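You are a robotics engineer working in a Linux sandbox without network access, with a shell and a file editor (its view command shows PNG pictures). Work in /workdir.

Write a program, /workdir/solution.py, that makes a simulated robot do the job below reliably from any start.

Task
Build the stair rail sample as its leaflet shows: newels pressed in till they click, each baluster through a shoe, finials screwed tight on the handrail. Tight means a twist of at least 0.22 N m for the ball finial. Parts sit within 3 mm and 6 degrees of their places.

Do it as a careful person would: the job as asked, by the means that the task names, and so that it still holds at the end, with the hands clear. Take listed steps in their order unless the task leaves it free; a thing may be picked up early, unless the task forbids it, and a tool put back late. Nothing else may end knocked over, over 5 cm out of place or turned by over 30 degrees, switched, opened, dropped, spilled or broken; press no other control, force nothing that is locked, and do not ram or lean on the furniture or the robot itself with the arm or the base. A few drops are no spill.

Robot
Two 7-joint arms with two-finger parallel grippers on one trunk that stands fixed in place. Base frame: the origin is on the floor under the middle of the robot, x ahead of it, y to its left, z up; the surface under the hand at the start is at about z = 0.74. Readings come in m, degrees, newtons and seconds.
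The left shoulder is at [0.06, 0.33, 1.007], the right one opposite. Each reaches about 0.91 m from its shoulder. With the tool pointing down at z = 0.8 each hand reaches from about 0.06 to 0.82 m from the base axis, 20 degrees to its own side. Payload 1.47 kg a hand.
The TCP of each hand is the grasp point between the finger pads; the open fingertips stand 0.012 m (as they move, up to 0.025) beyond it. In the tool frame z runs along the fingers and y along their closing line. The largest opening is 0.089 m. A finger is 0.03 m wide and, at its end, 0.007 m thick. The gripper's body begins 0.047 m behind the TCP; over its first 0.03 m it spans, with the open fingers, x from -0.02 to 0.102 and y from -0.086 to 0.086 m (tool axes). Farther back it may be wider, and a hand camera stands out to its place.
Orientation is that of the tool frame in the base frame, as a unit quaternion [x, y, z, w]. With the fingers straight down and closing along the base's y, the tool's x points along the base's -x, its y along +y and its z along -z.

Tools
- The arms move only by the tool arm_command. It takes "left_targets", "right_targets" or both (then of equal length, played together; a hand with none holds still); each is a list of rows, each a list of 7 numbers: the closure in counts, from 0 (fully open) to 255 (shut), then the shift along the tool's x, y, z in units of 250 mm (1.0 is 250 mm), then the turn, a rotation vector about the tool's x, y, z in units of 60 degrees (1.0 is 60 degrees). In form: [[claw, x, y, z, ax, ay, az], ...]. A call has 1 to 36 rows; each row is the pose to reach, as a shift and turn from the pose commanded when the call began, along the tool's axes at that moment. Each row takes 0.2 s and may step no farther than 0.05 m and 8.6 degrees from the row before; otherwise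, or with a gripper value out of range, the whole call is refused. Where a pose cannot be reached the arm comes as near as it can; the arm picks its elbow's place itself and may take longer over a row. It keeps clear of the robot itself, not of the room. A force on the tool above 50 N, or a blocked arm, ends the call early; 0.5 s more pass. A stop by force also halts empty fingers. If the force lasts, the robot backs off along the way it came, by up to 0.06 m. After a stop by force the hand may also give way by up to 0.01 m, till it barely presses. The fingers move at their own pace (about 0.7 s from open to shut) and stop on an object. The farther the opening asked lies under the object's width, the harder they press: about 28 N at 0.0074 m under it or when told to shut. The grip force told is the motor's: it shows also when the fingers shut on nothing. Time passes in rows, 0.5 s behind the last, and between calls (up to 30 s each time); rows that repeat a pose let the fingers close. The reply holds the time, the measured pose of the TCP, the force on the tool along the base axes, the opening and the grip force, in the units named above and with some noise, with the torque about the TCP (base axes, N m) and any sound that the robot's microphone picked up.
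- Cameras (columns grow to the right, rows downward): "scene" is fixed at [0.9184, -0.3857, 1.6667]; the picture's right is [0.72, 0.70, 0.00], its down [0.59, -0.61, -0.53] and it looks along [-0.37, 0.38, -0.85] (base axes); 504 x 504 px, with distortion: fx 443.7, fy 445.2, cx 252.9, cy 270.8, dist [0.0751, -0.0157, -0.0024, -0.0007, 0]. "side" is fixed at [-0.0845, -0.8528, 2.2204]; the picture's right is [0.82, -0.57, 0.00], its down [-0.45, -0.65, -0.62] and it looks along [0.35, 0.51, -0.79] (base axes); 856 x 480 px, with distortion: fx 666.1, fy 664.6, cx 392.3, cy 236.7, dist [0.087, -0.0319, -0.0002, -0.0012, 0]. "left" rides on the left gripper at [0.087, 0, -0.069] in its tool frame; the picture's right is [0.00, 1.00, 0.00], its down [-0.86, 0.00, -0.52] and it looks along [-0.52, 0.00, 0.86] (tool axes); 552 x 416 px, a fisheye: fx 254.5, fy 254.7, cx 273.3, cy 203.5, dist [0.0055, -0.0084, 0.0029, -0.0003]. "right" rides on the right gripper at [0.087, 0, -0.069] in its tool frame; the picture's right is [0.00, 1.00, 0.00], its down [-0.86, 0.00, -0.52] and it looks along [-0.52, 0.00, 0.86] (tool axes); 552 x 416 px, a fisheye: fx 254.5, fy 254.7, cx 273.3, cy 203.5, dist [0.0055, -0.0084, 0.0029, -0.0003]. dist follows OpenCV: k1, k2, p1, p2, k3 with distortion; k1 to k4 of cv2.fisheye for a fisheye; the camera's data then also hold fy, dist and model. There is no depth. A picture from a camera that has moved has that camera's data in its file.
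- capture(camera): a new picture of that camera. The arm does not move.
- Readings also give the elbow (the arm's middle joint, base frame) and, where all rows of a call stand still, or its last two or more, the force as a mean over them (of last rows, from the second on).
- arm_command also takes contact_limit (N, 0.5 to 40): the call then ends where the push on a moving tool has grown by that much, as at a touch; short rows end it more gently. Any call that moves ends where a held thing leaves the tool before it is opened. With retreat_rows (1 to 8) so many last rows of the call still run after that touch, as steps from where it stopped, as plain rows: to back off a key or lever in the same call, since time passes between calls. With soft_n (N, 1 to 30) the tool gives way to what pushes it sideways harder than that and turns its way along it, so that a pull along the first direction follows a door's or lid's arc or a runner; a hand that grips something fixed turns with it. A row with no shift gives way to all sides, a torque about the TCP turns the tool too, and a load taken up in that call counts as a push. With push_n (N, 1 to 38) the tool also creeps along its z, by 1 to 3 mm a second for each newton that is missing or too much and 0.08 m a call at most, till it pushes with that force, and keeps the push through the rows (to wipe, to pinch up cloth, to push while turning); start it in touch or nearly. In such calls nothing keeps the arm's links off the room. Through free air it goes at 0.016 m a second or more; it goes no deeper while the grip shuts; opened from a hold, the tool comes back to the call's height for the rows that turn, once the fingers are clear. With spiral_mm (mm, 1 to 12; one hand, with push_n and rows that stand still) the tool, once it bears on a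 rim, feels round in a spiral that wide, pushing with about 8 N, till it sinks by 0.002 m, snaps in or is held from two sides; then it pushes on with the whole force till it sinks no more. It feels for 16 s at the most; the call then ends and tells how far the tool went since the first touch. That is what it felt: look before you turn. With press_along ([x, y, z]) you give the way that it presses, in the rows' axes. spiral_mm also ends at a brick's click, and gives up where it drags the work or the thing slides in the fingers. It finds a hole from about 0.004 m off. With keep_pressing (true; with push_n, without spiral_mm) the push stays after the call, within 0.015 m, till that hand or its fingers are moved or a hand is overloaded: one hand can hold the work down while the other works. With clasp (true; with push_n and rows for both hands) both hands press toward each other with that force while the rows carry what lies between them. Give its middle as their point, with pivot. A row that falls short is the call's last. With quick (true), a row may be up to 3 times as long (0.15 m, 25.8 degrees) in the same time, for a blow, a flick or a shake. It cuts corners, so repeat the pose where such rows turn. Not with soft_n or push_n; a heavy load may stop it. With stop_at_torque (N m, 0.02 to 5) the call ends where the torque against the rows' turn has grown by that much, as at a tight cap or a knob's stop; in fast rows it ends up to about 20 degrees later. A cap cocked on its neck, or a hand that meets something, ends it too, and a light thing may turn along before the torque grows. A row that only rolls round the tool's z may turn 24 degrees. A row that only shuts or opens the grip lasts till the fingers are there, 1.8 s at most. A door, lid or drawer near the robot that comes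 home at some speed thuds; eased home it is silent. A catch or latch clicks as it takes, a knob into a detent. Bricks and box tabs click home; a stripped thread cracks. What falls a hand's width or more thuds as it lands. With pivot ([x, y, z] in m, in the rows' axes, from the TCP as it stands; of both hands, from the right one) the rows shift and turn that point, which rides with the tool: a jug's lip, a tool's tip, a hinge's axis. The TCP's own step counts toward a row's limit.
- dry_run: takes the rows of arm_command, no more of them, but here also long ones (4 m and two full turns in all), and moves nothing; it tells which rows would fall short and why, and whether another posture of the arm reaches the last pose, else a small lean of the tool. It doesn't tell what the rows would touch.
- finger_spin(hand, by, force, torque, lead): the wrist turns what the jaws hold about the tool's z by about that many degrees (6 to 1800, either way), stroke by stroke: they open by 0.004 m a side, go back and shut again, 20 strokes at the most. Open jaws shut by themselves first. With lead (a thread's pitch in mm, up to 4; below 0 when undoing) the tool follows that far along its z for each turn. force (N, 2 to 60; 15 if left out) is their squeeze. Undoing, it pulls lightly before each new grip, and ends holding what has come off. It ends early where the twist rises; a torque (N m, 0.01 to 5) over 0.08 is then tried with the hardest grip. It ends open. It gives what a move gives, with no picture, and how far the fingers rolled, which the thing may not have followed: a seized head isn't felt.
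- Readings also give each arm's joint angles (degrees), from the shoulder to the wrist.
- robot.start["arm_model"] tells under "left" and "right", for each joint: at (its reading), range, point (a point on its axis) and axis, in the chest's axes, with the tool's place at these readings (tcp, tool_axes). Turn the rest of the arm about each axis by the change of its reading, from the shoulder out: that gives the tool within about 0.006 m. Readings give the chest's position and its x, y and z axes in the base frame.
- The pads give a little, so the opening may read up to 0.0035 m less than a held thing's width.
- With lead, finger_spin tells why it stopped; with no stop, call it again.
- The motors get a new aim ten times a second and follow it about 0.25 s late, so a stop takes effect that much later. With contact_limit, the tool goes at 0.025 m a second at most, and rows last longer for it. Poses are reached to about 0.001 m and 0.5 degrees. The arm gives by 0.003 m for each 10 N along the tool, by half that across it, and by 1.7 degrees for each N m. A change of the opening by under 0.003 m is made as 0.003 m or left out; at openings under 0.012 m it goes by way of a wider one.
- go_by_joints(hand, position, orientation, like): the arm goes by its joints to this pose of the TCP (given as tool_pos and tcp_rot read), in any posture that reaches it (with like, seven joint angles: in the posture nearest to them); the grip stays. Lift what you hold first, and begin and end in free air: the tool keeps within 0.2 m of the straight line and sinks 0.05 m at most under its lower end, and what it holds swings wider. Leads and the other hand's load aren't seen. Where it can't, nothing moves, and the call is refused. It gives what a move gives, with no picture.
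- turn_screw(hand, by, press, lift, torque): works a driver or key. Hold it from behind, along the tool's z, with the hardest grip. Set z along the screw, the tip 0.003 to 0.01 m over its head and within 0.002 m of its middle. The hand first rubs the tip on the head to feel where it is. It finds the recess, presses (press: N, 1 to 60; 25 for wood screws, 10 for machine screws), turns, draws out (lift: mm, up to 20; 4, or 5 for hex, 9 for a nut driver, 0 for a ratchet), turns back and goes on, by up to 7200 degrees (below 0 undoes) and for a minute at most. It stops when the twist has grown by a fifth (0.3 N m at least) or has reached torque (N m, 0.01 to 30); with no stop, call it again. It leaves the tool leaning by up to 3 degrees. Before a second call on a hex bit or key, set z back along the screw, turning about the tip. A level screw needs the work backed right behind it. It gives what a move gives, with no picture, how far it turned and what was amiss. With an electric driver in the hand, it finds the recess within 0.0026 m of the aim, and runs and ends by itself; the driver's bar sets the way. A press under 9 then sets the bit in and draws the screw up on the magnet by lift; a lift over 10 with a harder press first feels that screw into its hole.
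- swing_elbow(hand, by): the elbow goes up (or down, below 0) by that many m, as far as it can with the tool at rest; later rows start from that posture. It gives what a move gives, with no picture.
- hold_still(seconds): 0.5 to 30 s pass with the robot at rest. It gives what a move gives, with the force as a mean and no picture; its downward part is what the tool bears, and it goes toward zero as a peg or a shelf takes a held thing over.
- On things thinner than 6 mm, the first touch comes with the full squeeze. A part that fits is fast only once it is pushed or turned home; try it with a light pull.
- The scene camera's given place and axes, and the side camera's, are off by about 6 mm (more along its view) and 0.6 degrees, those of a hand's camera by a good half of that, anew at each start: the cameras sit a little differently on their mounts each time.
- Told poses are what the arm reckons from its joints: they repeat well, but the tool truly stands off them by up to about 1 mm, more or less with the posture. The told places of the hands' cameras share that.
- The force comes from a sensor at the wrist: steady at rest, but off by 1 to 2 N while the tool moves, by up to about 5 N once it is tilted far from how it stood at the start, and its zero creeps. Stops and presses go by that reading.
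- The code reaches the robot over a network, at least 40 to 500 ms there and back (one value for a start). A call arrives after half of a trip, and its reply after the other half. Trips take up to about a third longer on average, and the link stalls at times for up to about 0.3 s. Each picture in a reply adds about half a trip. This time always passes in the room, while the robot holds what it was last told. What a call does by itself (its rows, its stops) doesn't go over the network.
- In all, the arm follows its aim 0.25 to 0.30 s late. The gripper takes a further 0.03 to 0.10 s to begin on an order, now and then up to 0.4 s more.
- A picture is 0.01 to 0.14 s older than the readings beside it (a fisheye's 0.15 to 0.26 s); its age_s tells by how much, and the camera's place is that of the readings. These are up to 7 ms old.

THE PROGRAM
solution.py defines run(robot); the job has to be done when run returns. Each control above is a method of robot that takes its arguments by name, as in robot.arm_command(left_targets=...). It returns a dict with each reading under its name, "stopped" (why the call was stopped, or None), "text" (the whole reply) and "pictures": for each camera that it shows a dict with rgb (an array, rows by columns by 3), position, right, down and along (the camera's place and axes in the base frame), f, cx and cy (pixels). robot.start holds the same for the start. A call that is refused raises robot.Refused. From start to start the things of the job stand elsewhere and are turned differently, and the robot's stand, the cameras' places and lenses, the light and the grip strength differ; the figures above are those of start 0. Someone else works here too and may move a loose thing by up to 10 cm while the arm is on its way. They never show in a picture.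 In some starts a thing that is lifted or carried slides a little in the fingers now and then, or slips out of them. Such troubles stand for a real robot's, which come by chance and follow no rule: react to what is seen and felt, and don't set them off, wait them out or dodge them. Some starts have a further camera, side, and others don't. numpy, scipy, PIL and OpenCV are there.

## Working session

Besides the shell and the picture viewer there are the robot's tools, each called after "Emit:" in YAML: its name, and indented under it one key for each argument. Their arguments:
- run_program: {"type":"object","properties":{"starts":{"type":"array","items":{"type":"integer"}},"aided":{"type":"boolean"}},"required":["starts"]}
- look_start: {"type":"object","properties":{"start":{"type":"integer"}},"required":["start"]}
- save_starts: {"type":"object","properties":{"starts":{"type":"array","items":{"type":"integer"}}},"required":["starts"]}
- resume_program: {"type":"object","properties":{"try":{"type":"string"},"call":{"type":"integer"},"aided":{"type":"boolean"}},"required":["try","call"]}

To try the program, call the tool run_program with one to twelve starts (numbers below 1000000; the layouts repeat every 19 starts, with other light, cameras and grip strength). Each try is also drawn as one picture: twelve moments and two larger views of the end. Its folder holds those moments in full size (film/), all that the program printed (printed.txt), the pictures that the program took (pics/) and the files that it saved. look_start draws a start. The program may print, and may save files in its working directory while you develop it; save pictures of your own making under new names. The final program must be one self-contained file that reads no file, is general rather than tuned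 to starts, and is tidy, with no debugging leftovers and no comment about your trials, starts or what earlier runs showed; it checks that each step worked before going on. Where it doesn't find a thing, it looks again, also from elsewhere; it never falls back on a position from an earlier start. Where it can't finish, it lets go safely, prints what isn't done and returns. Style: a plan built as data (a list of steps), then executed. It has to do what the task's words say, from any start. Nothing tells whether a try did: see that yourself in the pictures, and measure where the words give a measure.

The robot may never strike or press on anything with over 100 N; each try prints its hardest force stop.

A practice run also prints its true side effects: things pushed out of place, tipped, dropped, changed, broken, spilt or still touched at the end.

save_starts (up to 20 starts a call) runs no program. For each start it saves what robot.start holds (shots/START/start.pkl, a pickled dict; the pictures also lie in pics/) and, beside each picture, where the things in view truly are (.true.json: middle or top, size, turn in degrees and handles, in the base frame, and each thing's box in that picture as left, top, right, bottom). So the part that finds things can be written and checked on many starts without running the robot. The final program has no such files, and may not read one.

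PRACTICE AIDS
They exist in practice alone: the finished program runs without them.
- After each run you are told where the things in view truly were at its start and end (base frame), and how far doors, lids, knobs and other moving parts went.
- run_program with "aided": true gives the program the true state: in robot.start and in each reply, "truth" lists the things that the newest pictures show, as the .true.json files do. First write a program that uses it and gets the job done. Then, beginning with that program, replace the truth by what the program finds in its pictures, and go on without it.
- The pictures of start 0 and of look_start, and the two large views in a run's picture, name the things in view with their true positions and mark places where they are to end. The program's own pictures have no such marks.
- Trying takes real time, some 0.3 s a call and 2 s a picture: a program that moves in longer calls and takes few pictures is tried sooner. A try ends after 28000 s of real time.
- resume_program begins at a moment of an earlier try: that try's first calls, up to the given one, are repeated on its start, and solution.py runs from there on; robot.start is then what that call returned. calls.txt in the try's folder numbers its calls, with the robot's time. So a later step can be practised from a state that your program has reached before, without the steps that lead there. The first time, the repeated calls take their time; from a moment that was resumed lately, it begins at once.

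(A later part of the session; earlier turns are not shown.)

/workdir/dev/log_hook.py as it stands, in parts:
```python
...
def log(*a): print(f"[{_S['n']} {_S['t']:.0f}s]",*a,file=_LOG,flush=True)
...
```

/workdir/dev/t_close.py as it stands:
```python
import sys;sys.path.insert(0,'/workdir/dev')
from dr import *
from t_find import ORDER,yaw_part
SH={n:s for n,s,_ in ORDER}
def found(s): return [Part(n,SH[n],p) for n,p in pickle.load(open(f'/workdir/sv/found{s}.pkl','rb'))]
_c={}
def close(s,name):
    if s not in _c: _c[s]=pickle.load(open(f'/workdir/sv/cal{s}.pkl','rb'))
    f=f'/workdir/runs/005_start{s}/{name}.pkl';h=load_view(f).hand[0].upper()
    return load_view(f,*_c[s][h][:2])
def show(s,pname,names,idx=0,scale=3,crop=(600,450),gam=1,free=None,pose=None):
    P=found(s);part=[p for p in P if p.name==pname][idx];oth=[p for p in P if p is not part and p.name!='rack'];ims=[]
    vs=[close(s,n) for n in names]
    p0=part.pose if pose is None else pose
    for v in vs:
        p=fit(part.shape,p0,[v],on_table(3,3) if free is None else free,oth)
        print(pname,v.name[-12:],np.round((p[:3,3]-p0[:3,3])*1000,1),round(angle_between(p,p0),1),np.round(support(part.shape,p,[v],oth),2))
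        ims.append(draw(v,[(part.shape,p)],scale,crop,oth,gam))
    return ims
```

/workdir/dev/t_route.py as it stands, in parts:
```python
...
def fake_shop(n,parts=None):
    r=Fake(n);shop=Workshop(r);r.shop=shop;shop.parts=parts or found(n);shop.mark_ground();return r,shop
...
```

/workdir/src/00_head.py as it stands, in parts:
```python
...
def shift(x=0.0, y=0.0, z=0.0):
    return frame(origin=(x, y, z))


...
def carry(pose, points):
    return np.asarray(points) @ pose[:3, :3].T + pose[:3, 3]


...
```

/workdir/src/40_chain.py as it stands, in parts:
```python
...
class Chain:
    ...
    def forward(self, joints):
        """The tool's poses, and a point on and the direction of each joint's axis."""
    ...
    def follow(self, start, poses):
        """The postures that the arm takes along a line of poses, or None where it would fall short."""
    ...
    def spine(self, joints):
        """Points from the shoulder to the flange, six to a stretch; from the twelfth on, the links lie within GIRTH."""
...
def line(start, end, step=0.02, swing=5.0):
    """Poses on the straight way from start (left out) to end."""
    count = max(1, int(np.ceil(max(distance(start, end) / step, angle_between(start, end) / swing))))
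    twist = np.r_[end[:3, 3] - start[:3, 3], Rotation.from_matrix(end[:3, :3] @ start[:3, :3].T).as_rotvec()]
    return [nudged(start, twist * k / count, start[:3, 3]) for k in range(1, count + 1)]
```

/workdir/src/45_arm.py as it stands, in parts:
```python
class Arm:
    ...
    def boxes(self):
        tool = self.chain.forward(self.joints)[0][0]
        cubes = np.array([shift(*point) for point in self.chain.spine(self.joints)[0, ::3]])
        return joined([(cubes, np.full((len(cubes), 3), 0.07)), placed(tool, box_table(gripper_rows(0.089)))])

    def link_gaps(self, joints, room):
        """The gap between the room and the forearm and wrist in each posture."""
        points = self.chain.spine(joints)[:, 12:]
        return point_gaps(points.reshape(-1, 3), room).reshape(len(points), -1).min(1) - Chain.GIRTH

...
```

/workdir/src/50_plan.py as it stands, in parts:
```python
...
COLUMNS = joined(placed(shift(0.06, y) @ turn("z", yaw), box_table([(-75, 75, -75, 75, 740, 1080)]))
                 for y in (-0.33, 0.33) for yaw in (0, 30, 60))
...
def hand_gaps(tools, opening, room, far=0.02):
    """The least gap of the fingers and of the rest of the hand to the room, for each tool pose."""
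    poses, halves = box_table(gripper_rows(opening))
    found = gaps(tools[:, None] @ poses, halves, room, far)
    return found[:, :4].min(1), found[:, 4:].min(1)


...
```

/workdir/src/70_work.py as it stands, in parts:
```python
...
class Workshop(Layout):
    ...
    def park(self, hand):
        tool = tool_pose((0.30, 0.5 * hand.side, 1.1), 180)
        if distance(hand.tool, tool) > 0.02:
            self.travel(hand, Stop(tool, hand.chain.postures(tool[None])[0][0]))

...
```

```bash
cd /workdir && sed -n '284,297p;353,365p' runs/019_start74/log.txt | cut -c1-330; sed -n '42,44p' runs/019_start76/log.txt | cut -c100-500;  sed -n '42,44p' runs/019_start78/log.txt | cut -c100-500; cat dev/rv.py; grep -n "def gripper_rows" -A22 src/*.py; grep -n "def finger_tip" -A5 src/*.py
```

```text
[234 446s] == take right finial
[235 448s] arm r 1r c126 d[0. 0. 0.] a0.0  p [ 299.6 -499.8 1099.8] F [0.0, 0.1, 0.5] M [-0.02, 0.0, 0.0] w 0.0448  right joints allow a turn about the tool's z of: [300.0, -230.0]
[236 450s] go_ r dJ2 J[ 18  -1   2 111 -23  67 -59]  p [ 547.3 -238.1 1025.1] F [0.6, 0.3, 0.4] M [-0.01, 0.09, -0.04] w 0.0448 
[237 452s] go_ r dJ2 J[ 71  34   3  95 -47  46 -83]  p [322.1 264.4 848.7] F [0.9, 0.3, 0.5] M [-0.02, 0.16, -0.02] w 0.0448 
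[239 453s] look r
[239 453s]    fit finial moved [ 0.34 -0.26  0.29] 0.2deg share 0.62/104 vs truth [0.83 0.3  0.77] yaw -0.4 tilt 88.0/88
[240 454s] arm r 1r c126 d[-0.56  0.02  0.24] a0.2  p [322.5 263.7 849.4] F [1.2, 0.0, 0.7] M [-0.01, 0.22, 0.01] w 0.0448  right joints allow a turn about the tool's z of: [270.0, -100.0]
[241 456s] arm r 20r c126 d[32.68  0.   70.32] a0.0 {'contact_limit': 8} p [326.2 263.4 828.6] F [1.2, 0.0, 0.7] M [0.0, 0.21, 0.0] w 0.0448  right hand out of reach, approached as far as the arm can: row 7 (row 7: the arm would meet the other arm; short by 0.006 m and 0.0 degrees) right joints allow a turn about the tool's z of
[242 457s] arm r 1r c255 d[0. 0. 0.] a0.0  p [326.1 263.5 828.7] F [1.2, 0.1, 0.7] M [-0.01, 0.21, 0.0] w 0.0  right joints allow a turn about the tool's z of: [220.0, 0.0]
[243 458s] arm r 1r c126 d[0. 0. 0.] a0.0  p [326.1 263.5 828.7] F [1.2, 0.0, 0.7] M [0.01, 0.2, 0.01] w 0.0448  right joints allow a turn about the tool's z of: [220.0, 0.0]
[243 458s] TROUBLE in take the finial is not where it was
[243 458s] == clear_hands
[244 461s] arm r 8r c126 d[-32.68  -0.   -70.32] a0.0  p [315.1 262.6 905.5] F [1.4, 0.1, 0.8] M [-0.02, 0.24, -0.01] w 0.0448  right joints allow a turn about the tool's z of: [290.0, -90.0]
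[244 461s] == search_for finial
[294 530s] == take right finial
[295 562s] arm r 1r c126 d[0. 0. 0.] a0.0  p [ 465.3 -427.7 1040.1] F [-0.1, 0.2, 0.5] M [-0.03, 0.0, -0.01] w 0.0452  right joints allow a turn about the tool's z of: [100.0, -260.0]
[296 565s] go_ r dJ3 J[ 27  11   4 107 -24  60  -2]  p [ 560.9 -116.4  963.3] F [0.6, 0.0, 0.8] M [0.03, 0.13, -0.05] w 0.0452 
[297 568s] go_ r dJ1 J[ 71  34   3  95 -46  46 -83]  p [323.2 263.6 849.7] F [1.7, -0.1, 0.7] M [0.0, 0.28, 0.01] w 0.0452 
[299 569s] look r
[299 569s]    fit finial moved [-0.42 -0.28 -0.03] 0.0deg share 0.62/104 vs truth [0.41 0.01 0.74] yaw -0.4 tilt 88.0/88
[300 570s] arm r 1r c126 d[-0.07 -0.17 -0.06] a0.0  p [322.6 263.6 849.7] F [1.2, 0.0, 0.8] M [0.0, 0.22, 0.01] w 0.0452  right joints allow a turn about the tool's z of: [270.0, -100.0]
[301 572s] arm r 20r c126 d[32.68  0.   70.32] a0.0 {'contact_limit': 8} p [325.3 263.7 830.3] F [1.4, 0.1, 0.7] M [0.0, 0.23, -0.01] w 0.0452  right hand out of reach, approached as far as the arm can: row 6 (row 6: the arm would meet the other arm; short by 0.003 m and 0.0 degrees) right joints allow a turn about the tool's z 
[302 573s] arm r 1r c255 d[0. 0. 0.] a0.0  p [325.2 263.7 830.4] F [1.3, 0.0, 0.8] M [0.0, 0.23, 0.0] w 0.0  right joints allow a turn about the tool's z of: [220.0, -20.0]
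[303 575s] arm r 1r c126 d[0. 0. 0.] a0.0  p [325.2 263.7 830.4] F [1.4, 0.0, 0.9] M [0.01, 0.24, 0.0] w 0.0452  right joints allow a turn about the tool's z of: [220.0, -20.0]
[303 575s] TROUBLE in take the finial is not where it was
[303 575s] == clear_hands
[304 577s] arm r 8r c126 d[-32.68  -0.   -70.32] a0.0  p [314.4 261.5 906.8] F [1.1, 0.1, 0.8] M [-0.02, 0.21, -0.02] w 0.0452  right joints allow a turn about the tool's z of: [290.0, -90.0]
, 0.7] M [-0.01, 0.03, 0.0] w 0.014 STOP stopped in row 10 (left hand): the force on the tool changed by as much as was asked; the commanded pose now lies on the row's line, as far along as the tool got left joints allow a turn about the tool's z of: [80.0, -340.0] stopped in row 10 (left hand): the force on the tool changed by as much as was asked; the commanded pose now lies on the row's line, as
9, 18.9] M [0.04, -0.08, 0.0] w 0.0148  left joints allow a turn about the tool's z of: [80.0, -340.0]
0.01, 0.05, -0.01] w 0.0143 STOP stopped in row 3 (left hand): the held thing left the tool; the commanded pose is now the measured one left joints allow a turn about the tool's z of: [80.0, -340.0] stopped in row 3 (left hand): the held thing left the tool; the commanded pose is now the measured one
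1, 0.3] M [-0.01, -0.03, 0.01] w 0.0135 STOP stopped in row 10 (left hand): the force on the tool changed by as much as was asked; the commanded pose now lies on the row's line, as far along as the tool got left joints allow a turn about the tool's z of: [20.0, -360.0] stopped in row 10 (left hand): the force on the tool changed by as much as was asked; the commanded pose now lies on the row's line
1, 5.0] M [-0.02, -0.03, -0.02] w 0.0147  left joints allow a turn about the tool's z of: [50.0, -360.0]
-0.03, -0.06, 0.0] w 0.0135  left joints allow a turn about the tool's z of: [10.0, -360.0]
# views saved by log_hook
import sys;sys.path.insert(0,'/workdir/dev')
from dr import *
SH={n:x for n,x,_ in KIT}
def rv(run,s,n):
    d=pickle.load(open(f'/workdir/runs/{run:03d}_start{s}/v{n:04d}.pkl','rb'));pic=dict(d['pic']);pic['rgb']=cv2.imdecode(pic['rgb'],1)
    v=View(pic,d['tool'],d['opening'],d['mount'],d['colour']);v.d=d;v.parts=[];v.held=None
    for name,pose,seat,held in d['parts']:
        p=Part(name,SH[name],pose);p.seat=seat;v.parts.append(p)
        if held: v.held=p
    return v
def nums(run,s): return sorted(int(f[-8:-4]) for f in glob.glob(f'/workdir/runs/{run:03d}_start{s}/v0*.pkl')+glob.glob(f'/workdir/runs/{run:03d}_start{s}/v1*.pkl'))
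def over(v,parts=None,scale=2,box=None,gam=0.6,dots=True):
    im=cv2.resize((255*(np.clip(v.rgb[...,::-1],0,255)/255)**gam).astype(np.uint8),None,fx=scale,fy=scale,interpolation=cv2.INTER_CUBIC)
    for p in (v.parts if parts is None else parts) if dots else []:
        o=Outline(p.shape,p.pose,v,[q for q in v.parts if q is not p],3)
        for q,k in zip(o.pixels,o.kind if o.count else []): cv2.circle(im,tuple(np.round(((q+.5)*scale-.5)*4).astype(int)),4,COL[k],-1,cv2.LINE_AA,2)
    if box: x0,y0,x1,y1=[int(k*scale) for k in box];im=im[y0:y1,x0:x1]
    return im
if __name__=='__main__':
    # rv.py scale box|- dots run:start:n ...
    sc=float(sys.argv[1]);box=None if sys.argv[2]=='-' else tuple(map(int,sys.argv[2].split(',')));ims=[]
    for a in sys.argv[4:]:
        v=rv(*map(int,a.split(':')))
        for dots in {'0':[False],'1':[True],'2':[False,True]}[sys.argv[3]]:
            im=np.ascontiguousarray(over(v,None,sc,box,dots=dots));cv2.putText(im,a,(3,14),0,0.5,(0,0,255),1);ims.append(im)
    sheet(ims,max(1,min(len(ims),1900//ims[0].shape[1])))
src/10_shapes.py:217:def gripper_rows(opening):
src/10_shapes.py-218-    """The hand as boxes in the tool frame (millimetres); the first four are the fingers."""
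src/10_shapes.py-219-    y, tip = opening / MM / 2, finger_tip(opening) / MM
src/10_shapes.py-220-    side = [(-16, 16, y, y + 8, tip - 12, tip), (-16, 16, y, y + 14, tip - 62, tip - 12),
src/10_shapes.py-221-            (-12, 12, y, y + 24, tip - 75, tip - 50), (-9, 9, 30, y * 0.8 + 54, tip - 105, tip - 62)]
src/10_shapes.py-222-    rows = [row for x0, x1, y0, y1, z0, z1 in side for row in ((x0, x1, y0, y1, z0, z1), (x0, x1, -y1, -y0, z0, z1))]
src/10_shapes.py-223-    return rows + [(-22, 30, -53, 53, -80, -45), (-38, 38, -55, 55, -170, -80), (-58, -30, -20, 20, -122, -82),
src/10_shapes.py-224-                   (72, 113, -16, 16, -100, -65), (35, 90, -12, 12, -130, -85)]
src/10_shapes.py-225-
src/10_shapes.py:212:def finger_tip(opening):
src/10_shapes.py-213-    """How far the fingertips stand beyond the TCP; the fingers swing on links of 55 mm."""
src/10_shapes.py-214-    return (np.sqrt(55 ** 2 - (opening / MM / 2 - 9) ** 2) - 30) * MM
src/10_shapes.py-215-
src/10_shapes.py-216-
src/10_shapes.py-217-def gripper_rows(opening):
```

```bash
cd /workdir && grep -c "out of reach" runs/01[5-9]_start*/log.txt | grep -v ":0"; grep -h -o "out of reach, approached[^)]*)" runs/01[5-9]_start*/log.txt | sed 's/row [0-9]*//g; s/[0-9.]* m and [0-9.]* degrees//' | sort | uniq -c; grep -h REFUSED runs/01[5-9]_start*/log.txt | cut -c1-260 | head -20; cat src/40_chain.py
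```

```text
runs/016_start52/log.txt:4
runs/016_start55/log.txt:2
runs/016_start59/log.txt:1
runs/019_start74/log.txt:6
      1 out of reach, approached as far as the arm can:  (: the arm is stretched; short by )
     12 out of reach, approached as far as the arm can:  (: the arm would meet the other arm; short by )
[449 802s] REFUSED go_by_joints it found no way there; nothing moved
[168 295s] REFUSED go_by_joints it found no way there; nothing moved
[169 298s] REFUSED go_by_joints it found no way there; nothing moved
[368 688s] REFUSED go_by_joints it found no way there; nothing moved
[369 691s] REFUSED go_by_joints it found no way there; nothing moved
[428 805s] REFUSED go_by_joints it found no way there; nothing moved
[24 47s] REFUSED go_by_joints it found no way there; nothing moved
[173 363s] REFUSED go_by_joints it found no way there; nothing moved
[476 984s] REFUSED go_by_joints it found no way there; nothing moved
[241 407s] REFUSED go_by_joints it found no way there; nothing moved
[241 407s] REFUSED go_by_joints it found no way there; nothing moved
[406 719s] REFUSED go_by_joints it found no way there; nothing moved
[406 719s] REFUSED go_by_joints it found no way there; nothing moved
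[406 719s] REFUSED go_by_joints it found no way there; nothing moved
[406 719s] REFUSED go_by_joints it found no way there; nothing moved
[406 719s] REFUSED go_by_joints it found no way there; nothing moved
[406 719s] REFUSED go_by_joints it found no way there; nothing moved
[407 721s] REFUSED go_by_joints it found no way there; nothing moved
[408 722s] REFUSED go_by_joints it found no way there; nothing moved
[408 722s] REFUSED go_by_joints it found no way there; nothing moved

# ---------------------------------------------------------------- kinematics

class Chain:
    """One arm's joints. All methods work on many postures (rows of radians) at once."""
    EASY = np.radians([[-165, 165], [-100, 105], [-150, 150], [36, 147], [-150, 150], [-82, 150], [-163, 163]])
    GIRTH = 0.046

    def __init__(self, model, chest):
        self.at, self.limits = np.radians(model["at"]), np.radians(model["range"])
        self.points, self.axes = np.array(model["point"]) + chest, unit(model["axis"])
        self.tool = frame(squared(model["tool_axes"]).T, np.array(model["tcp"]) + chest)
        self.skews = np.array([np.cross(np.eye(3), axis) for axis in self.axes])
        self.shoulder = self.points[0]

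    def forward(self, joints):
        """The tool's poses, and a point on and the direction of each joint's axis."""
        angles = np.atleast_2d(joints) - self.at
        turned_by, moved_by = np.tile(np.eye(3), (len(angles), 1, 1)), np.zeros((len(angles), 3))
        points, axes = [], []
        for point, axis, skew, angle in zip(self.points, self.axes, self.skews, angles.T[..., None, None]):
            points.append(turned_by @ point + moved_by)
            axes.append(turned_by @ axis)
            turned_by = turned_by @ (np.eye(3) + np.sin(angle) * skew + (1 - np.cos(angle)) * (skew @ skew))
            moved_by = points[-1] - turned_by @ point
        poses = np.tile(np.eye(4), (len(angles), 1, 1))
        poses[:, :3, :3], poses[:, :3, 3] = turned_by, moved_by
        return poses @ self.tool, np.stack(points, 1), np.stack(axes, 1)

    def solve(self, poses, seeds, steps=12, upright=0.0, limits=None):
        """Postures near the seeds for the poses, and which arrive. upright draws the elbow up on the way."""
        joints, limits = np.array(np.atleast_2d(seeds), float), self.limits if limits is None else limits
        for step in range(steps + 1):
            tools, points, axes = self.forward(joints)
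            twist = Rotation.from_matrix(poses[..., :3, :3] @ tools[:, :3, :3].transpose(0, 2, 1)).as_rotvec()
            error = np.c_[poses[..., :3, 3] - tools[:, :3, 3], 0.25 * twist]
            size = np.linalg.norm(error, axis=1, keepdims=True)
            if step == steps or (size.max() < 1e-4 and not upright):
                return joints, size[:, 0] < 0.001
            rates = np.concatenate([np.cross(axes, tools[:, None, :3, 3] - points), 0.25 * axes], 2)
            inverted = rates @ np.linalg.inv(rates.transpose(0, 2, 1) @ rates + 1e-4 * np.eye(6))
            wish = -joints * [0, 0, 1, 0, 0.05, 0, 0] * (upright if step < steps - 5 else 0)
            error = error * np.minimum(1, 0.12 / (size + 1e-9)) - np.einsum("nj,nji->ni", wish, rates)
            joints = np.clip(joints + wish + np.einsum("nji,ni->nj", inverted, error), limits[:, 0], limits[:, 1])

    def postures(self, poses):
        """The easiest posture for each pose and its strain (infinite where there is none)."""
        wrists = poses[:, :3, 3] - 0.247 * poses[:, :3, 2] - self.shoulder
        seeds = [[0, 0.1, 0, 1.6, twist, bend, 0] for twist, bend in ((0, 1.2), (0, -0.8), (1.4, 1), (-1.4, 1))]
        seeds = np.tile(seeds, (len(poses), 1, 1))
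        seeds[..., 0] = np.arctan2(wrists[:, 1:2], wrists[:, :1]) * self.axes[0, 2]
        seeds, targets = seeds.reshape(-1, 7), np.repeat(poses, 4, 0)
        roll = self.forward(seeds)[0][:, :3, :3].transpose(0, 2, 1) @ targets[:, :3, :3]
        seeds[:, 6] = -np.arctan2(roll[:, 1, 0] - roll[:, 0, 1], roll[:, 0, 0] + roll[:, 1, 1])
        joints, arrived = self.solve(targets, seeds, 24, 0.5, np.r_[self.EASY[:6], [[-9, 9]]])
        joints[:, 6] = (joints[:, 6] + np.pi) % (2 * np.pi) - np.pi
        strain = np.where(arrived, self.strain(joints), np.inf).reshape(-1, 4)
        return joints.reshape(-1, 4, 7)[np.arange(len(poses)), strain.argmin(1)], strain.min(1)

    def strain(self, joints):
        slack = np.minimum(joints - self.EASY[:, 0], self.EASY[:, 1] - joints)
        strain = np.abs(joints) @ [0, 0, 0.5, 0, 0.2, 0, 0.05] + 0.5 * np.exp(-slack / 0.15).sum(1)
        return np.where(slack.min(1) < -1e-6, np.inf, strain)

    def follow(self, start, poses):
        """The postures that the arm takes along a line of poses, or None where it would fall short."""
        joints, path = start, []
        for pose in poses:
            joints, arrived = self.solve(pose, joints, limits=self.limits * 0.985)
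            if not arrived[0] or not np.radians(33) < joints[0, 3] < np.radians(152):
                return None
            path.append(joints[0])

    def spine(self, joints):
        """Points from the shoulder to the flange, six to a stretch; from the twelfth on, the links lie within GIRTH."""
        tools, points, axes = self.forward(joints)
        wrist, aside = points[:, 5], axes[:, 5] * np.sign(self.shoulder[1])
        fore = axes[:, 4] * np.sign(np.sum(axes[:, 4] * (wrist - points[:, 3]), 1, keepdims=True))
        corners = np.stack([points[:, 1], points[:, 3],
                            *(wrist - back * fore + out * aside for back, out in (
                                (0.31, 0), (0.15, 0), (0.06, 0.042), (0, 0.044), (0, -0.018))),
                            *(tools[:, :3, 3] - back * tools[:, :3, 2] for back in (0.245, 0.19)), wrist], 1)
        return np.linspace(corners[:, :-1], corners[:, 1:], 6, False, axis=2).reshape(len(tools), -1, 3)


def line(start, end, step=0.02, swing=5.0):
    """Poses on the straight way from start (left out) to end."""
    count = max(1, int(np.ceil(max(distance(start, end) / step, angle_between(start, end) / swing))))
    twist = np.r_[end[:3, 3] - start[:3, 3], Rotation.from_matrix(end[:3, :3] @ start[:3, :3].T).as_rotvec()]
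    return [nudged(start, twist * k / count, start[:3, 3]) for k in range(1, count + 1)]
```

```bash
cd /workdir && grep -H "out of reach\|REFUSED" runs/01[5-9]_start*/log.txt | cut -c6-60 | awk '{print $1}' | cut -d: -f1 | uniq -c; for s in 52 55 59; do grep -B4 "out of reach" runs/016_start$s/log.txt | cut -c1-300 | head -14; echo; done; grep -B3 -A3 REFUSED runs/019_start*/log.txt | cut -c1-200 | head -50
```

```text
      1 015_start39/log.txt
      2 015_start40/log.txt
      3 015_start41/log.txt
      1 015_start45/log.txt
      1 015_start47/log.txt
      1 015_start49/log.txt
     39 016_start52/log.txt
      1 016_start53/log.txt
      4 016_start54/log.txt
      4 016_start55/log.txt
      1 016_start58/log.txt
      6 016_start59/log.txt
      3 016_start60/log.txt
      3 018_start62/log.txt
      2 018_start67/log.txt
      2 018_start68/log.txt
      1 018_start69/log.txt
      1 018_start70/log.txt
      2 018_start71/log.txt
      1 018_start72/log.txt
      3 018_start73/log.txt
      6 019_start74/log.txt
      1 019_start75/log.txt
      1 019_start76/log.txt
      2 019_start77/log.txt
      3 019_start78/log.txt
      1 019_start79/log.txt
      1 019_start80/log.txt
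      2 019_start81/log.txt
      1 019_start82/log.txt
      1 019_start83/log.txt
      1 019_start84/log.txt
      1 019_start85/log.txt
[412 726s] REFUSED go_by_joints it found no way there; nothing moved
[412 726s] REFUSED go_by_joints it found no way there; nothing moved
[413 727s] arm l 1r c215 d[-5.17  0.04  0.76] a0.0  p [ 382.8 -195.   945.1] F [0.4, -2.4, 0.9] M [0.0, 0.12, 0.36] w 0.0144  left joints allow a turn about the tool's z of: [0.0, -90.0]
[413 727s] REFUSED go_by_joints it found no way there; nothing moved
[414 728s] arm l 1r c215 d[-5.17 -0.97 -0.21] a0.2  p [ 382.7 -195.2  945. ] F [0.3, -2.4, 1.0] M [0.0, 0.13, 0.37] w 0.0144  left hand out of reach, approached as far as the arm can: row 1 (row 1: the arm would meet the other arm; short by 0.005 m and 0.0 degrees) left joints allow a turn about the
--
[416 730s] REFUSED go_by_joints it found no way there; nothing moved
[416 730s] REFUSED go_by_joints it found no way there; nothing moved
[417 731s] arm l 1r c215 d[-1.46  0.18  0.57] a0.3  p [ 384.2 -195.1  949. ] F [0.3, -2.1, 0.9] M [0.0, 0.13, 0.31] w 0.0144  left joints allow a turn about the tool's z of: [0.0, -70.0]
[417 731s] REFUSED go_by_joints it found no way there; nothing moved
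[418 732s] arm l 1r c215 d[-9.47 -1.16 -0.15] a0.3  p [ 384.1 -195.1  949. ] F [0.5, -2.3, 0.6] M [0.01, 0.07, 0.35] w 0.0144  left hand out of reach, approached as far as the arm can: row 1 (row 1: the arm would meet the other arm; short by 0.01 m and 0.0 degrees) left joints allow a turn about the
--
[418 732s] REFUSED go_by_joints it found no way there; nothing moved
[418 732s] REFUSED go_by_joints it found no way there; nothing moved

[361 834s] go_ r dJ1 J[ 71  34   3  96 -47  45 -83]  p [321.7 263.5 850. ] F [0.4, 1.5, 0.3] M [-0.18, 0.07, -0.13] w 0.0449 
[363 836s] look r
[363 836s]    fit finial moved [ 2.72 -0.86 -0.03] 0.5deg share 0.56/105 vs truth [1.73 0.35 0.45] yaw -0.3 tilt 88.0/88
[364 838s] arm r 1r c126 d[-2.32 -0.96  1.06] a0.5  p [323.2 263.3 849.5] F [0.3, 1.5, 0.6] M [-0.17, 0.1, -0.13] w 0.0449  right joints allow a turn about the tool's z of: [280.0, -100.0]
[365 841s] arm r 20r c126 d[32.68  0.   70.32] a0.0 {'contact_limit': 8} p [326.4 264.2 826.3] F [0.4, 1.2, 0.6] M [-0.14, 0.11, -0.1] w 0.0449  right hand out of reach, approached as far as the arm can: row 7 (row 7: the arm would meet the other arm; short by 0.003 m and 0.0 degrees) right joints a
--
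[424 974s] go_ r dJ2 J[ 71  34   3  95 -47  45 -83]  p [323.6 263.4 849.3] F [0.6, 1.3, -0.1] M [-0.16, 0.08, -0.12] w 0.0451 
[426 975s] look r
[426 975s]    fit finial moved [-0.23  0.17 -0.02] 0.2deg share 0.56/110 vs truth [1.5  0.52 0.42] yaw -0.5 tilt 88.0/88
[427 977s] arm r 1r c126 d[ 0.17  0.5  -0.32] a0.2  p [324.  263.  849.4] F [0.4, 1.3, 0.0] M [-0.15, 0.06, -0.12] w 0.0451  right joints allow a turn about the tool's z of: [280.0, -100.0]
[428 980s] arm r 20r c126 d[32.68  0.   70.32] a0.0 {'contact_limit': 8} p [327.7 264.1 825.4] F [0.6, 1.6, 0.0] M [-0.19, 0.09, -0.14] w 0.0451  right hand out of reach, approached as far as the arm can: row 8 (row 8: the arm would meet the other arm; short by 0.006 m and 0.0 degrees) right joints 

[283 573s] == lower right
[284 574s] arm r 2r c255 d[ 2.24 -1.24 -0.04] a7.5  p [712.9 -84.5 793.5] F [-0.4, 0.1, 1.3] M [0.02, -0.1, 0.0] w 0.0517  right joints allow a turn about the tool's z of: [140.0, -220.0]
[285 578s] arm r 15r c255 d[ 3.77 -1.05 28.55] a0.0 {'contact_limit': 4} p [713.5 -85.4 768.4] F [0.1, -0.1, 1.7] M [0.02, -0.02, -0.01] w 0.0517 STOP stopped in row 15 (right hand): the force on the tool changed by as much as was asked; the commanded pose now lies on the row's line, as far along as
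[286 579s] arm r 1r c77 d[0. 0. 0.] a0.0  p [713.5 -85.4 768.4] F [0.2, 0.0, 1.6] M [0.02, -0.01, -0.01] w 0.0616  right joints allow a turn about the tool's z of: [140.0, -220.0]
[287 581s] arm r 8r c77 d[  0.   0. -70.] a0.0  p [715.3 -86.2 794.3] F [0.3, -0.2, 1.4] M [0.06, 0.01, -0.02] w 0.0616  right hand out of reach, approached as far as the arm can: row 4 (row 4: the arm is stretched; short by 0.009 m and 0.0 degrees) right joints allow a turn about the tool's z of: [

runs/019_start75/log.txt-[253 483s] == put_down left
runs/019_start75/log.txt-[254 485s] go_ l dJ0 J[-23  24   0  97  14  83  26]  p [515.8 462.7 888.8] F [0.1, 0.3, -0.4] M [-0.08, -0.01, 0.01] w 0.0344 
runs/019_start75/log.txt-[255 487s] go_ l dJ2 J[ -8  24  -8 106 -36  16  37]  p [717.7 502.5 928.2] F [0.1, 0.4, 1.4] M [-0.1, 0.16, -0.03] w 0.0344 
runs/019_start75/log.txt:[255 487s] REFUSED go_by_joints it found no way there; nothing moved
runs/019_start75/log.txt-[256 489s] go_ l dJ5 J[ -3  24  -7 112 -59 -17  38]  p [736.7 322.4 960. ] F [0.8, 0.8, 1.5] M [-0.02, 0.29, -0.11] w 0.0344 
runs/019_start75/log.txt-[257 490s] go_ l dJ1 J[  3  24 -10 114 -91 -50  49]  p [596.7 148.9 958.4] F [0.7, 1.1, 1.3] M [0.07, 0.14, -0.15] w 0.0344 
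runs/019_start75/log.txt-[258 492s] go_ l dJ1 J[ 18  62   0  79 -84 -44  47]  p [615.3 -90.7 807.4] F [0.6, 0.6, 0.6] M [0.03, 0.06, -0.11] w 0.0344 
--
runs/019_start76/log.txt-[473 862s] look l
runs/019_start76/log.txt-[473 862s]    fit oak skirt moved [-1.2   0.57  0.13] 0.0deg share 0.57/144 vs truth [-0.68  1.21  0.56] yaw -0.4 tilt 0.0/0
runs/019_start76/log.txt-[474 864s] arm l 3r c255 d[-16.33   0.09 -19.32] a0.0  p [667.7 455.1 792.8] F [-0.3, -0.5, -0.9] M [0.09, -0.07, 0.04] w 0.0588  left joints allow a turn about the tool's z o
runs/019_start76/log.txt:[474 864s] REFUSED go_by_joints it found no way there; nothing moved
runs/019_start76/log.txt-[475 866s] go_ l dJ1 J[ -33   24   23  109  -51    5 -149]  p [735.7 422.2 959.8] F [-0.1, 0.1, -0.2] M [0.04, 0.0, -0.02] w 0.0588 
runs/019_start76/log.txt-[476 867s] go_ l dJ1 J[ -29    8   33  108  -21   26 -166]  p [ 705.3  306.6 1079.7] F [-0.1, 0.1, 0.0] M [0.04, 0.03, -0.01] w 0.0588 
runs/019_start76/log.txt-[477 870s] go_ l dJ1 J[  41   13    8   96  -43   51 -107]  p [ 548.9  -85.9 1062.7] F [-0.2, -0.1, -0.2] M [0.05, 0.01, 0.01] w 0.0588 
--
runs/019_start77/log.txt-[226 402s] arm l 3r c255 d[ -9.61   0.14 -23.28] a0.0  p [471.2 530.1 797.2] F [-1.3, 0.2, -0.4] M [-0.03, -0.15, 0.02] w 0.0344  left joints allow a turn about the tool's z o
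runs/019_start77/log.txt-[226 402s] == put_down left
runs/019_start77/log.txt-[227 404s] go_ l dJ4 J[-15  -2   1 143 -21  35  -1]  p [459.7 461.9 850.7] F [-0.4, 0.2, -0.3] M [-0.03, -0.05, -0.01] w 0.0344 
runs/019_start77/log.txt:[227 404s] REFUSED go_by_joints it found no way there; nothing moved
runs/019_start77/log.txt-[228 406s] go_ l dJ2 J[-28  11  -2 145 -40  -6   0]  p [511.5 520.9 818.1] F [0.5, 0.2, -0.2] M [-0.04, 0.08, 0.02] w 0.0344 
runs/019_start77/log.txt-[229 407s] go_ l dJ1 J[-44  24  -2 147 -59 -46   1]  p [500.1 507.1 825.8] F [2.0, -0.6, -0.1] M [0.05, 0.23, 0.07] w 0.0344 
runs/019_start77/log.txt-[230 408s] go_ l dJ0 J[-48  43  -1 139 -62 -67  -2]  p [505.8 497.3 806.2] F [2.5, -1.0, -0.2] M [0.05, 0.19, 0.06] w 0.0344 
--
runs/019_start77/log.txt-[408 730s]    fit oak newel moved [0.25 0.95 0.28] 0.0deg share 0.43/371 vs truth [ 1.91 -0.2   0.86] yaw -0.1 tilt 0.0/0
runs/019_start77/log.txt-[409 732s] arm l 3r c255 d[-14.26   0.16 -20.05] a0.0  p [661.8 278.1 939.4] F [1.4, -0.6, -1.6] M [0.11, 0.21, -0.04] w 0.042  left joints allow a turn about the tool's z of:
runs/019_start77/log.txt-[410 735s] go_ l dJ2 J[16 26  0 67 10 70 31]  p [ 691.9  117.5 1100.1] F [0.4, -0.3, -1.2] M [0.08, 0.17, 0.0] w 0.042 
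runs/019_start77/log.txt:[410 735s] REFUSED go_by_joints it found no way there; nothing moved
runs/019_start77/log.txt-[411 737s] go_ l dJ1 J[ 31  23   1  82 -14  58 -39]  p [ 640.2    9.8 1041.8] F [0.6, 0.1, -1.8] M [0.06, 0.16, 0.01] w 0.042 
runs/019_start77/log.txt-[412 739s] go_ l dJ3 J[  46   20    4   96  -38   46 -109]  p [ 543.3 -114.7 1001.2] F [1.3, -0.1, -1.7] M [0.01, 0.21, 0.03] w 0.042 
runs/019_start77/log.txt-[413 740s] go_ l dJ3 J[  46   22    3   99  -42   42 -105]  p [ 543.4 -113.8  960.6] F [1.1, -0.4, -1.6] M [0.03, 0.19, 0.05] w 0.042 
--
runs/019_start78/log.txt-[240 447s] arm l 3r c255 d[ 20.03   0.01 -15.12] a0.0  p [533.8 437.4 796.1] F [-0.3, 0.6, -1.3] M [-0.04, -0.15, -0.07] w 0.0333  left joints allow a turn about the tool's z 
runs/019_start78/log.txt-[240 447s] == put_down left
runs/019_start78/log.txt-[241 450s] go_ l dJ0 J[-42   4   3 141 -84 -38  46]  p [533.7 437.3 956.3] F [-0.1, 0.6, -1.2] M [-0.03, -0.14, -0.06] w 0.0333 
runs/019_start78/log.txt:[241 450s] REFUSED go_by_joints it found no way there; nothing moved
runs/019_start78/log.txt:[241 450s] REFUSED go_by_joints it found no way there; nothing moved
runs/019_start78/log.txt-[242 452s] go_ l dJ10 J[-33   2  11 136 -59 -20  63]  p [616.5 410.  993.5] F [-0.2, 0.7, -1.0] M [-0.03, -0.11, -0.09] w 0.0333 
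runs/019_start78/log.txt-[243 454s] go_ l dJ19 J[-23   0  18 132 -33  -1  78]  p [ 650.9  339.8 1018.4] F [0.8, 1.6, -0.7] M [-0.12, -0.01, -0.15] w 0.0333 
runs/019_start78/log.txt-[244 457s] go_ l dJ1 J[ 32  -3  -5 122  14  36 115]  p [ 537.4   56.6 1019.3] F [-0.2, 0.9, -1.2] M [-0.12, -0.07, -0.03] w 0.0333 
--
runs/019_start78/log.txt-[402 770s]    fit oak newel moved [0.59 0.47 0.38] 0.0deg share 0.37/362 vs truth [0.74 0.47 0.92] yaw 0.5 tilt 0.0/0
runs/019_start78/log.txt-[403 771s] arm l 3r c255 d[-14.57   0.45 -20.09] a0.0  p [610.4 346.9 935.1] F [-0.4, 0.5, -2.5] M [-0.08, -0.03, 0.07] w 0.042  left joints allow a turn about the tool's z of
runs/019_start78/log.txt-[404 774s] go_ l dJ0 J[-14  32   0  75  28  95  52]  p [610.5 346.  975.5] F [-0.1, 0.8, -2.4] M [-0.1, 0.01, 0.06] w 0.042 
runs/019_start78/log.txt:[404 774s] REFUSED go_by_joints it found no way there; nothing moved
runs/019_start78/log.txt-[405 776s] go_ l dJ2 J[ 7 33  2 60  8 98  3]  p [ 626.5  205.5 1034.1] F [-0.3, 0.5, -2.3] M [-0.06, 0.01, 0.03] w 0.042 
runs/019_start78/log.txt-[406 778s] go_ l dJ4 J[ 29  34   4  45 -13 101 -46]  p [ 601.4   56.8 1123.8] F [-0.2, 0.5, -2.3] M [-0.02, -0.01, 0.01] w 0.042 
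runs/019_start78/log.txt-[407 780s] go_ l dJ3 J[ 45  14   7  69 -19  95 -55]  p [ 457.4  -38.  1161. ] F [-0.9, 0.6, -2.3] M [-0.04, -0.12, -0.04] w 0.042 
--
runs/019_start79/log.txt-[745 1406s] arm l 3r c255 d[-14.42  -0.   -20.76] a0.0  p [643.6 195.6 818.8] F [0.2, 1.0, 0.6] M [-0.18, 0.01, 0.01] w 0.0593  left joints allow a turn about the tool's z of:
```

```bash
cd /workdir && export OMP_NUM_THREADS=1 OPENBLAS_NUM_THREADS=1 && grep -n "go_ l" runs/016_start52/log.txt | awk -F'[][ ]' '$2>395 && $2<425' | cut -c1-140; grep -n "go_ r" runs/016_start52/log.txt | awk -F'[][ ]' '$2>380 && $2<425' | cut -c1-140; grep "go_ l" runs/019_start74/log.txt | awk -F'[][ ]' '$2>225 && $2<300' | cut -c1-140 | sed -n '1,6p;$p'
cat > /tmp/t6.py <<'E'
import sys;sys.path.insert(0,'/workdir/dev')
from t_route import *
r,shop=fake_shop(17)
L,R=shop.hands
np.set_printoptions(suppress=True,precision=3,linewidth=200)
for h in (L,R): shop.park(h);print(h.name,np.degrees(h.joints).round())
print(L.chain.spine(L.joints)[0,::3]); 
q=np.radians([71,34,3,95,-47,46,-83]);T=R.chain.forward(q)[0][0];print(T)
for d in (0,0.25,0.5,1):
    path=R.chain.follow(q,line(T,T@shift(0.03268*d,0,0.0703*d+1e-6)));qq=path[-1]
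    a=R.chain.spine(qq)[0];b=L.chain.spine(L.joints)[0];D=np.linalg.norm(a[:,None]-b,axis=2);i,j=np.unravel_index(D.argmin(),D.shape)
    TT=R.chain.forward(qq)[0]
    print(d,D.min(),i,j,a[i],b[j],'boxes',R.link_gaps(qq[None],L.boxes()),hand_gaps(TT,0.045,L.boxes(),0.2),'cols',R.link_gaps(qq[None],COLUMNS),hand_gaps(TT,0.045,COLUMNS,0.2))
print(R.chain.spine(qq)[0,::3]);print(carry(TT[0],[(0.09,0,-0.085),(0,0,-0.12)]))
E
python3 /tmp/t6.py
```

```text
561:[421 738s] go_ l dJ2 J[  -9  -13   70  142  -64   80 -100]  p [404.8 154.2 995.4] F [0.3, -1.1, 0.4] M [0.01, 0.06, 0.14] w 0.0144 
562:[422 740s] go_ l dJ1 J[  -5    7    0   96    0   77 -158]  p [ 573.8  373.5 1039.4] F [0.6, -0.8, -0.8] M [0.12, 0.09, -0.02] w 0.0144 
[226 420s] go_ l dJ1 J[ -1  30   1 139 -35 -40   8]  p [595.6 204.3 811.5] F [-0.1, 0.5, -0.1] M [-0.09, -0.02, -0.05] w 0.0344 
[233 444s] go_ l dJ5 J[-15  -7  -5 138 -21  23 -13]  p [529.1 512.3 948.7] F [0.5, -0.3, 0.3] M [0.02, 0.07, 0.05] w 0.0448 
[234 446s] go_ l dJ2 J[-34 -36  -1 127  -1  89 -34]  p [ 300.   498.8 1099.8] F [0.5, 0.0, 0.4] M [0.01, 0.07, -0.01] w 0.0448 
[247 467s] go_ l dJ1 J[  3  22   1  76   0  82 -92]  p [ 642.3  293.8 1038.9] F [-0.5, 0.0, 0.5] M [0.01, -0.07, 0.0] w 0.0448 
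[251 472s] go_ l dJ2 J[  4 -16   2 122   1  75 -98]  p [ 451.1  286.5 1039.8] F [0.0, 0.1, 0.5] M [0.0, 0.01, 0.0] w 0.0888 
[254 477s] go_ l dJ1 J[29 17  1 83  0 80 48]  p [ 552.4   52.5 1040.2] F [0.3, 0.2, 0.6] M [0.0, 0.04, 0.01] w 0.0888 
[269 497s] go_ l dJ2 J[-34 -35  -1 127  -1  89 -34]  p [ 300.5  499.7 1099.5] F [-0.2, 0.1, 0.5] M [-0.01, -0.03, 0.0] w 0.0888 
left [-35. -35.  -0. 126.   0.  89. -35.]
right [-35. -35.  -0. 126.  -0.  89. -35.]
[[ 0.06   0.33   1.007]
 [ 0.009  0.294  1.142]
 [-0.043  0.257  1.277]
 [-0.029  0.267  1.315]
 [-0.015  0.277  1.353]
 [ 0.05   0.323  1.352]
 [ 0.116  0.37   1.35 ]
 [ 0.14   0.413  1.349]
 [ 0.165  0.456  1.348]
 [ 0.189  0.474  1.347]
 [ 0.213  0.492  1.347]
 [ 0.23   0.467  1.347]
 [ 0.248  0.442  1.347]
 [ 0.274  0.471  1.346]
 [ 0.3    0.5    1.345]
 [ 0.3    0.5    1.317]
 [ 0.3    0.5    1.29 ]
 [ 0.269  0.478  1.318]]
[[-0.824 -0.146  0.547  0.326]
 [-0.123  0.989  0.079  0.263]
 [-0.553 -0.002 -0.833  0.855]
 [ 0.     0.     0.     1.   ]]
0 0.1662723260092139 42 0 [0.192 0.244 1.059] [0.06  0.33  1.007] boxes [0.019] (array([0.157]), array([0.049])) cols [0.013] (array([0.122]), array([0.031]))
0.25 0.1634983946809252 42 0 [0.195 0.244 1.04 ] [0.06  0.33  1.007] boxes [0.021] (array([0.16]), array([0.065])) cols [0.015] (array([0.125]), array([0.034]))
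0.5 0.16299618956011888 42 0 [0.198 0.245 1.021] [0.06  0.33  1.007] boxes [0.024] (array([0.171]), array([0.07])) cols [0.018] (array([0.128]), array([0.037]))
1 0.16880051905946497 42 0 [0.204 0.246 0.982] [0.06  0.33  1.007] boxes [0.029] (array([0.2]), array([0.076])) cols [0.024] (array([0.133]), array([0.043]))
[[ 0.06  -0.33   1.007]
 [ 0.098 -0.217  1.097]
 [ 0.136 -0.104  1.186]
 [ 0.148 -0.067  1.201]
 [ 0.16  -0.03   1.216]
 [ 0.178  0.023  1.159]
 [ 0.195  0.075  1.101]
 [ 0.221  0.112  1.08 ]
 [ 0.247  0.149  1.059]
 [ 0.254  0.169  1.038]
 [ 0.261  0.189  1.017]
 [ 0.238  0.178  1.   ]
 [ 0.214  0.168  0.983]
 [ 0.209  0.207  0.983]
 [ 0.204  0.246  0.982]
 [ 0.219  0.248  0.959]
 [ 0.234  0.25   0.936]
 [ 0.231  0.212  0.965]]
[[0.217 0.247 0.799]
 [0.272 0.255 0.878]]
```

```bash
cd /workdir && export OMP_NUM_THREADS=1 OPENBLAS_NUM_THREADS=1 && cat > /tmp/t7.py <<'E'
import sys,re;sys.path.insert(0,'/workdir/dev')
from t_route import *
r,shop=fake_shop(17)
H={h.name[0]:h for h in shop.hands}
np.set_printoptions(suppress=True,precision=3,linewidth=200)
rows=[]
for f in sorted(glob.glob('/workdir/runs/01[5-9]_start*/log.txt')):
    for l in open(f):
        m=re.match(r'\[(\d+) .*go_ (\w) dJ\d+ J\[([^\]]*)\]',l)
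        if m:
            h=H[m[2]];q=np.radians([float(x) for x in m[3].split()]);P=h.chain.spine(q)[0,12:];s=h.chain.shoulder;T=h.chain.forward(q)[0][0]
            rows.append((np.linalg.norm(P-s,axis=1).min(),np.linalg.norm(P-s*[1,-1,1],axis=1).min(),h.link_gaps(q[None],COLUMNS)[0],np.linalg.norm(P[18:]-s,axis=1).min(),f[14:25],m[1],T[:3,3]))
print(len(rows))
for k in (0,1,2,3):
    print('col',k)
    for x in sorted(rows,key=lambda x:x[k])[:10]: print('  ',np.array(x[:4]),*x[4:])
E
python3 /tmp/t7.py; grep -B12 -m1 "out of reach" runs/016_start52/log.txt | cut -c1-150
```

```text
7940
col 0
   [0.233 0.642 0.067 0.233] 016_start55 737 [0.272 0.19  0.914]
   [0.239 0.541 0.069 0.239] 016_start59 980 [ 0.288 -0.193  1.011]
   [0.243 0.772 0.081 0.263] 015_start40 181 [0.478 0.446 0.825]
   [0.249 0.662 0.075 0.249] 018_start64 425 [ 0.364 -0.223  0.949]
   [0.249 0.672 0.076 0.249] 015_start49 502 [ 0.348 -0.225  0.987]
   [0.256 0.541 0.084 0.256] 015_start49 506 [ 0.284 -0.087  0.921]
   [0.256 0.551 0.084 0.256] 019_start81 485 [0.286 0.094 0.945]
   [0.259 0.6   0.094 0.259] 018_start72 463 [0.293 0.14  0.918]
   [0.259 0.548 0.088 0.259] 019_start75 503 [ 0.264 -0.091  0.948]
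   [0.263 0.501 0.098 0.263] 018_start62 492 [0.317 0.05  0.885]
col 1
   [ 0.379  0.15  -0.004  0.605] 015_start45 401 [0.365 0.314 0.844]
   [0.378 0.161 0.007 0.514] 016_start55 483 [0.301 0.267 0.842]
   [0.378 0.165 0.011 0.513] 016_start55 361 [0.323 0.261 0.848]
   [0.379 0.166 0.012 0.516] 016_start55 424 [0.325 0.267 0.856]
   [0.379 0.166 0.013 0.516] 019_start74 237 [0.326 0.263 0.855]
   [0.379 0.166 0.013 0.516] 019_start74 356 [0.326 0.263 0.855]
   [0.379 0.166 0.013 0.516] 019_start74 412 [0.326 0.263 0.855]
   [0.379 0.166 0.013 0.516] 019_start74 474 [0.326 0.263 0.855]
   [0.379 0.166 0.013 0.516] 019_start74 533 [0.326 0.263 0.855]
   [0.379 0.167 0.013 0.516] 019_start74 297 [0.325 0.263 0.853]
col 2
   [ 0.379  0.15  -0.004  0.605] 015_start45 401 [0.365 0.314 0.844]
   [0.378 0.161 0.007 0.514] 016_start55 483 [0.301 0.267 0.842]
   [0.378 0.165 0.011 0.513] 016_start55 361 [0.323 0.261 0.848]
   [0.379 0.166 0.012 0.516] 016_start55 424 [0.325 0.267 0.856]
   [0.379 0.166 0.013 0.516] 019_start74 237 [0.326 0.263 0.855]
   [0.379 0.166 0.013 0.516] 019_start74 356 [0.326 0.263 0.855]
   [0.379 0.166 0.013 0.516] 019_start74 412 [0.326 0.263 0.855]
   [0.379 0.166 0.013 0.516] 019_start74 474 [0.326 0.263 0.855]
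   [0.379 0.166 0.013 0.516] 019_start74 533 [0.326 0.263 0.855]
   [0.379 0.167 0.013 0.516] 019_start74 297 [0.325 0.263 0.853]
col 3
   [0.233 0.642 0.067 0.233] 016_start55 737 [0.272 0.19  0.914]
   [0.239 0.541 0.069 0.239] 016_start59 980 [ 0.288 -0.193  1.011]
   [0.249 0.662 0.075 0.249] 018_start64 425 [ 0.364 -0.223  0.949]
   [0.249 0.672 0.076 0.249] 015_start49 502 [ 0.348 -0.225  0.987]
   [0.256 0.541 0.084 0.256] 015_start49 506 [ 0.284 -0.087  0.921]
   [0.256 0.551 0.084 0.256] 019_start81 485 [0.286 0.094 0.945]
   [0.259 0.6   0.094 0.259] 018_start72 463 [0.293 0.14  0.918]
   [0.259 0.548 0.088 0.259] 019_start75 503 [ 0.264 -0.091  0.948]
   [0.243 0.772 0.081 0.263] 015_start40 181 [0.478 0.446 0.825]
   [0.263 0.501 0.098 0.263] 018_start62 492 [0.317 0.05  0.885]
[409 723s] REFUSED go_by_joints it found no way there; nothing moved
[410 724s] arm l 1r c215 d[-5.23 -0.57  0.49] a0.2  p [ 380.5 -195.4  929.4] F [0.2, -2.1, 0.7] M [0.0, 0.09, 0.31] w 0.0144  left joints allow a turn
[410 724s] REFUSED go_by_joints it found no way there; nothing moved
[410 724s] REFUSED go_by_joints it found no way there; nothing moved
[410 724s] REFUSED go_by_joints it found no way there; nothing moved
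[411 725s] arm l 1r c215 d[-4.88  0.55  0.92] a0.2  p [ 381.3 -194.7  934.7] F [0.1, -2.3, 0.9] M [0.0, 0.11, 0.34] w 0.0144  left joints allow a turn
[411 725s] REFUSED go_by_joints it found no way there; nothing moved
[412 726s] arm l 1r c215 d[-5.18 -0.49  0.37] a0.1  p [ 382.  -195.4  939.7] F [0.4, -1.9, 0.6] M [0.0, 0.08, 0.28] w 0.0144  left joints allow a turn
[412 726s] REFUSED go_by_joints it found no way there; nothing moved
[412 726s] REFUSED go_by_joints it found no way there; nothing moved
[413 727s] arm l 1r c215 d[-5.17  0.04  0.76] a0.0  p [ 382.8 -195.   945.1] F [0.4, -2.4, 0.9] M [0.0, 0.12, 0.36] w 0.0144  left joints allow a turn
[413 727s] REFUSED go_by_joints it found no way there; nothing moved
[414 728s] arm l 1r c215 d[-5.17 -0.97 -0.21] a0.2  p [ 382.7 -195.2  945. ] F [0.3, -2.4, 1.0] M [0.0, 0.13, 0.37] w 0.0144  left hand out of reach, 
```

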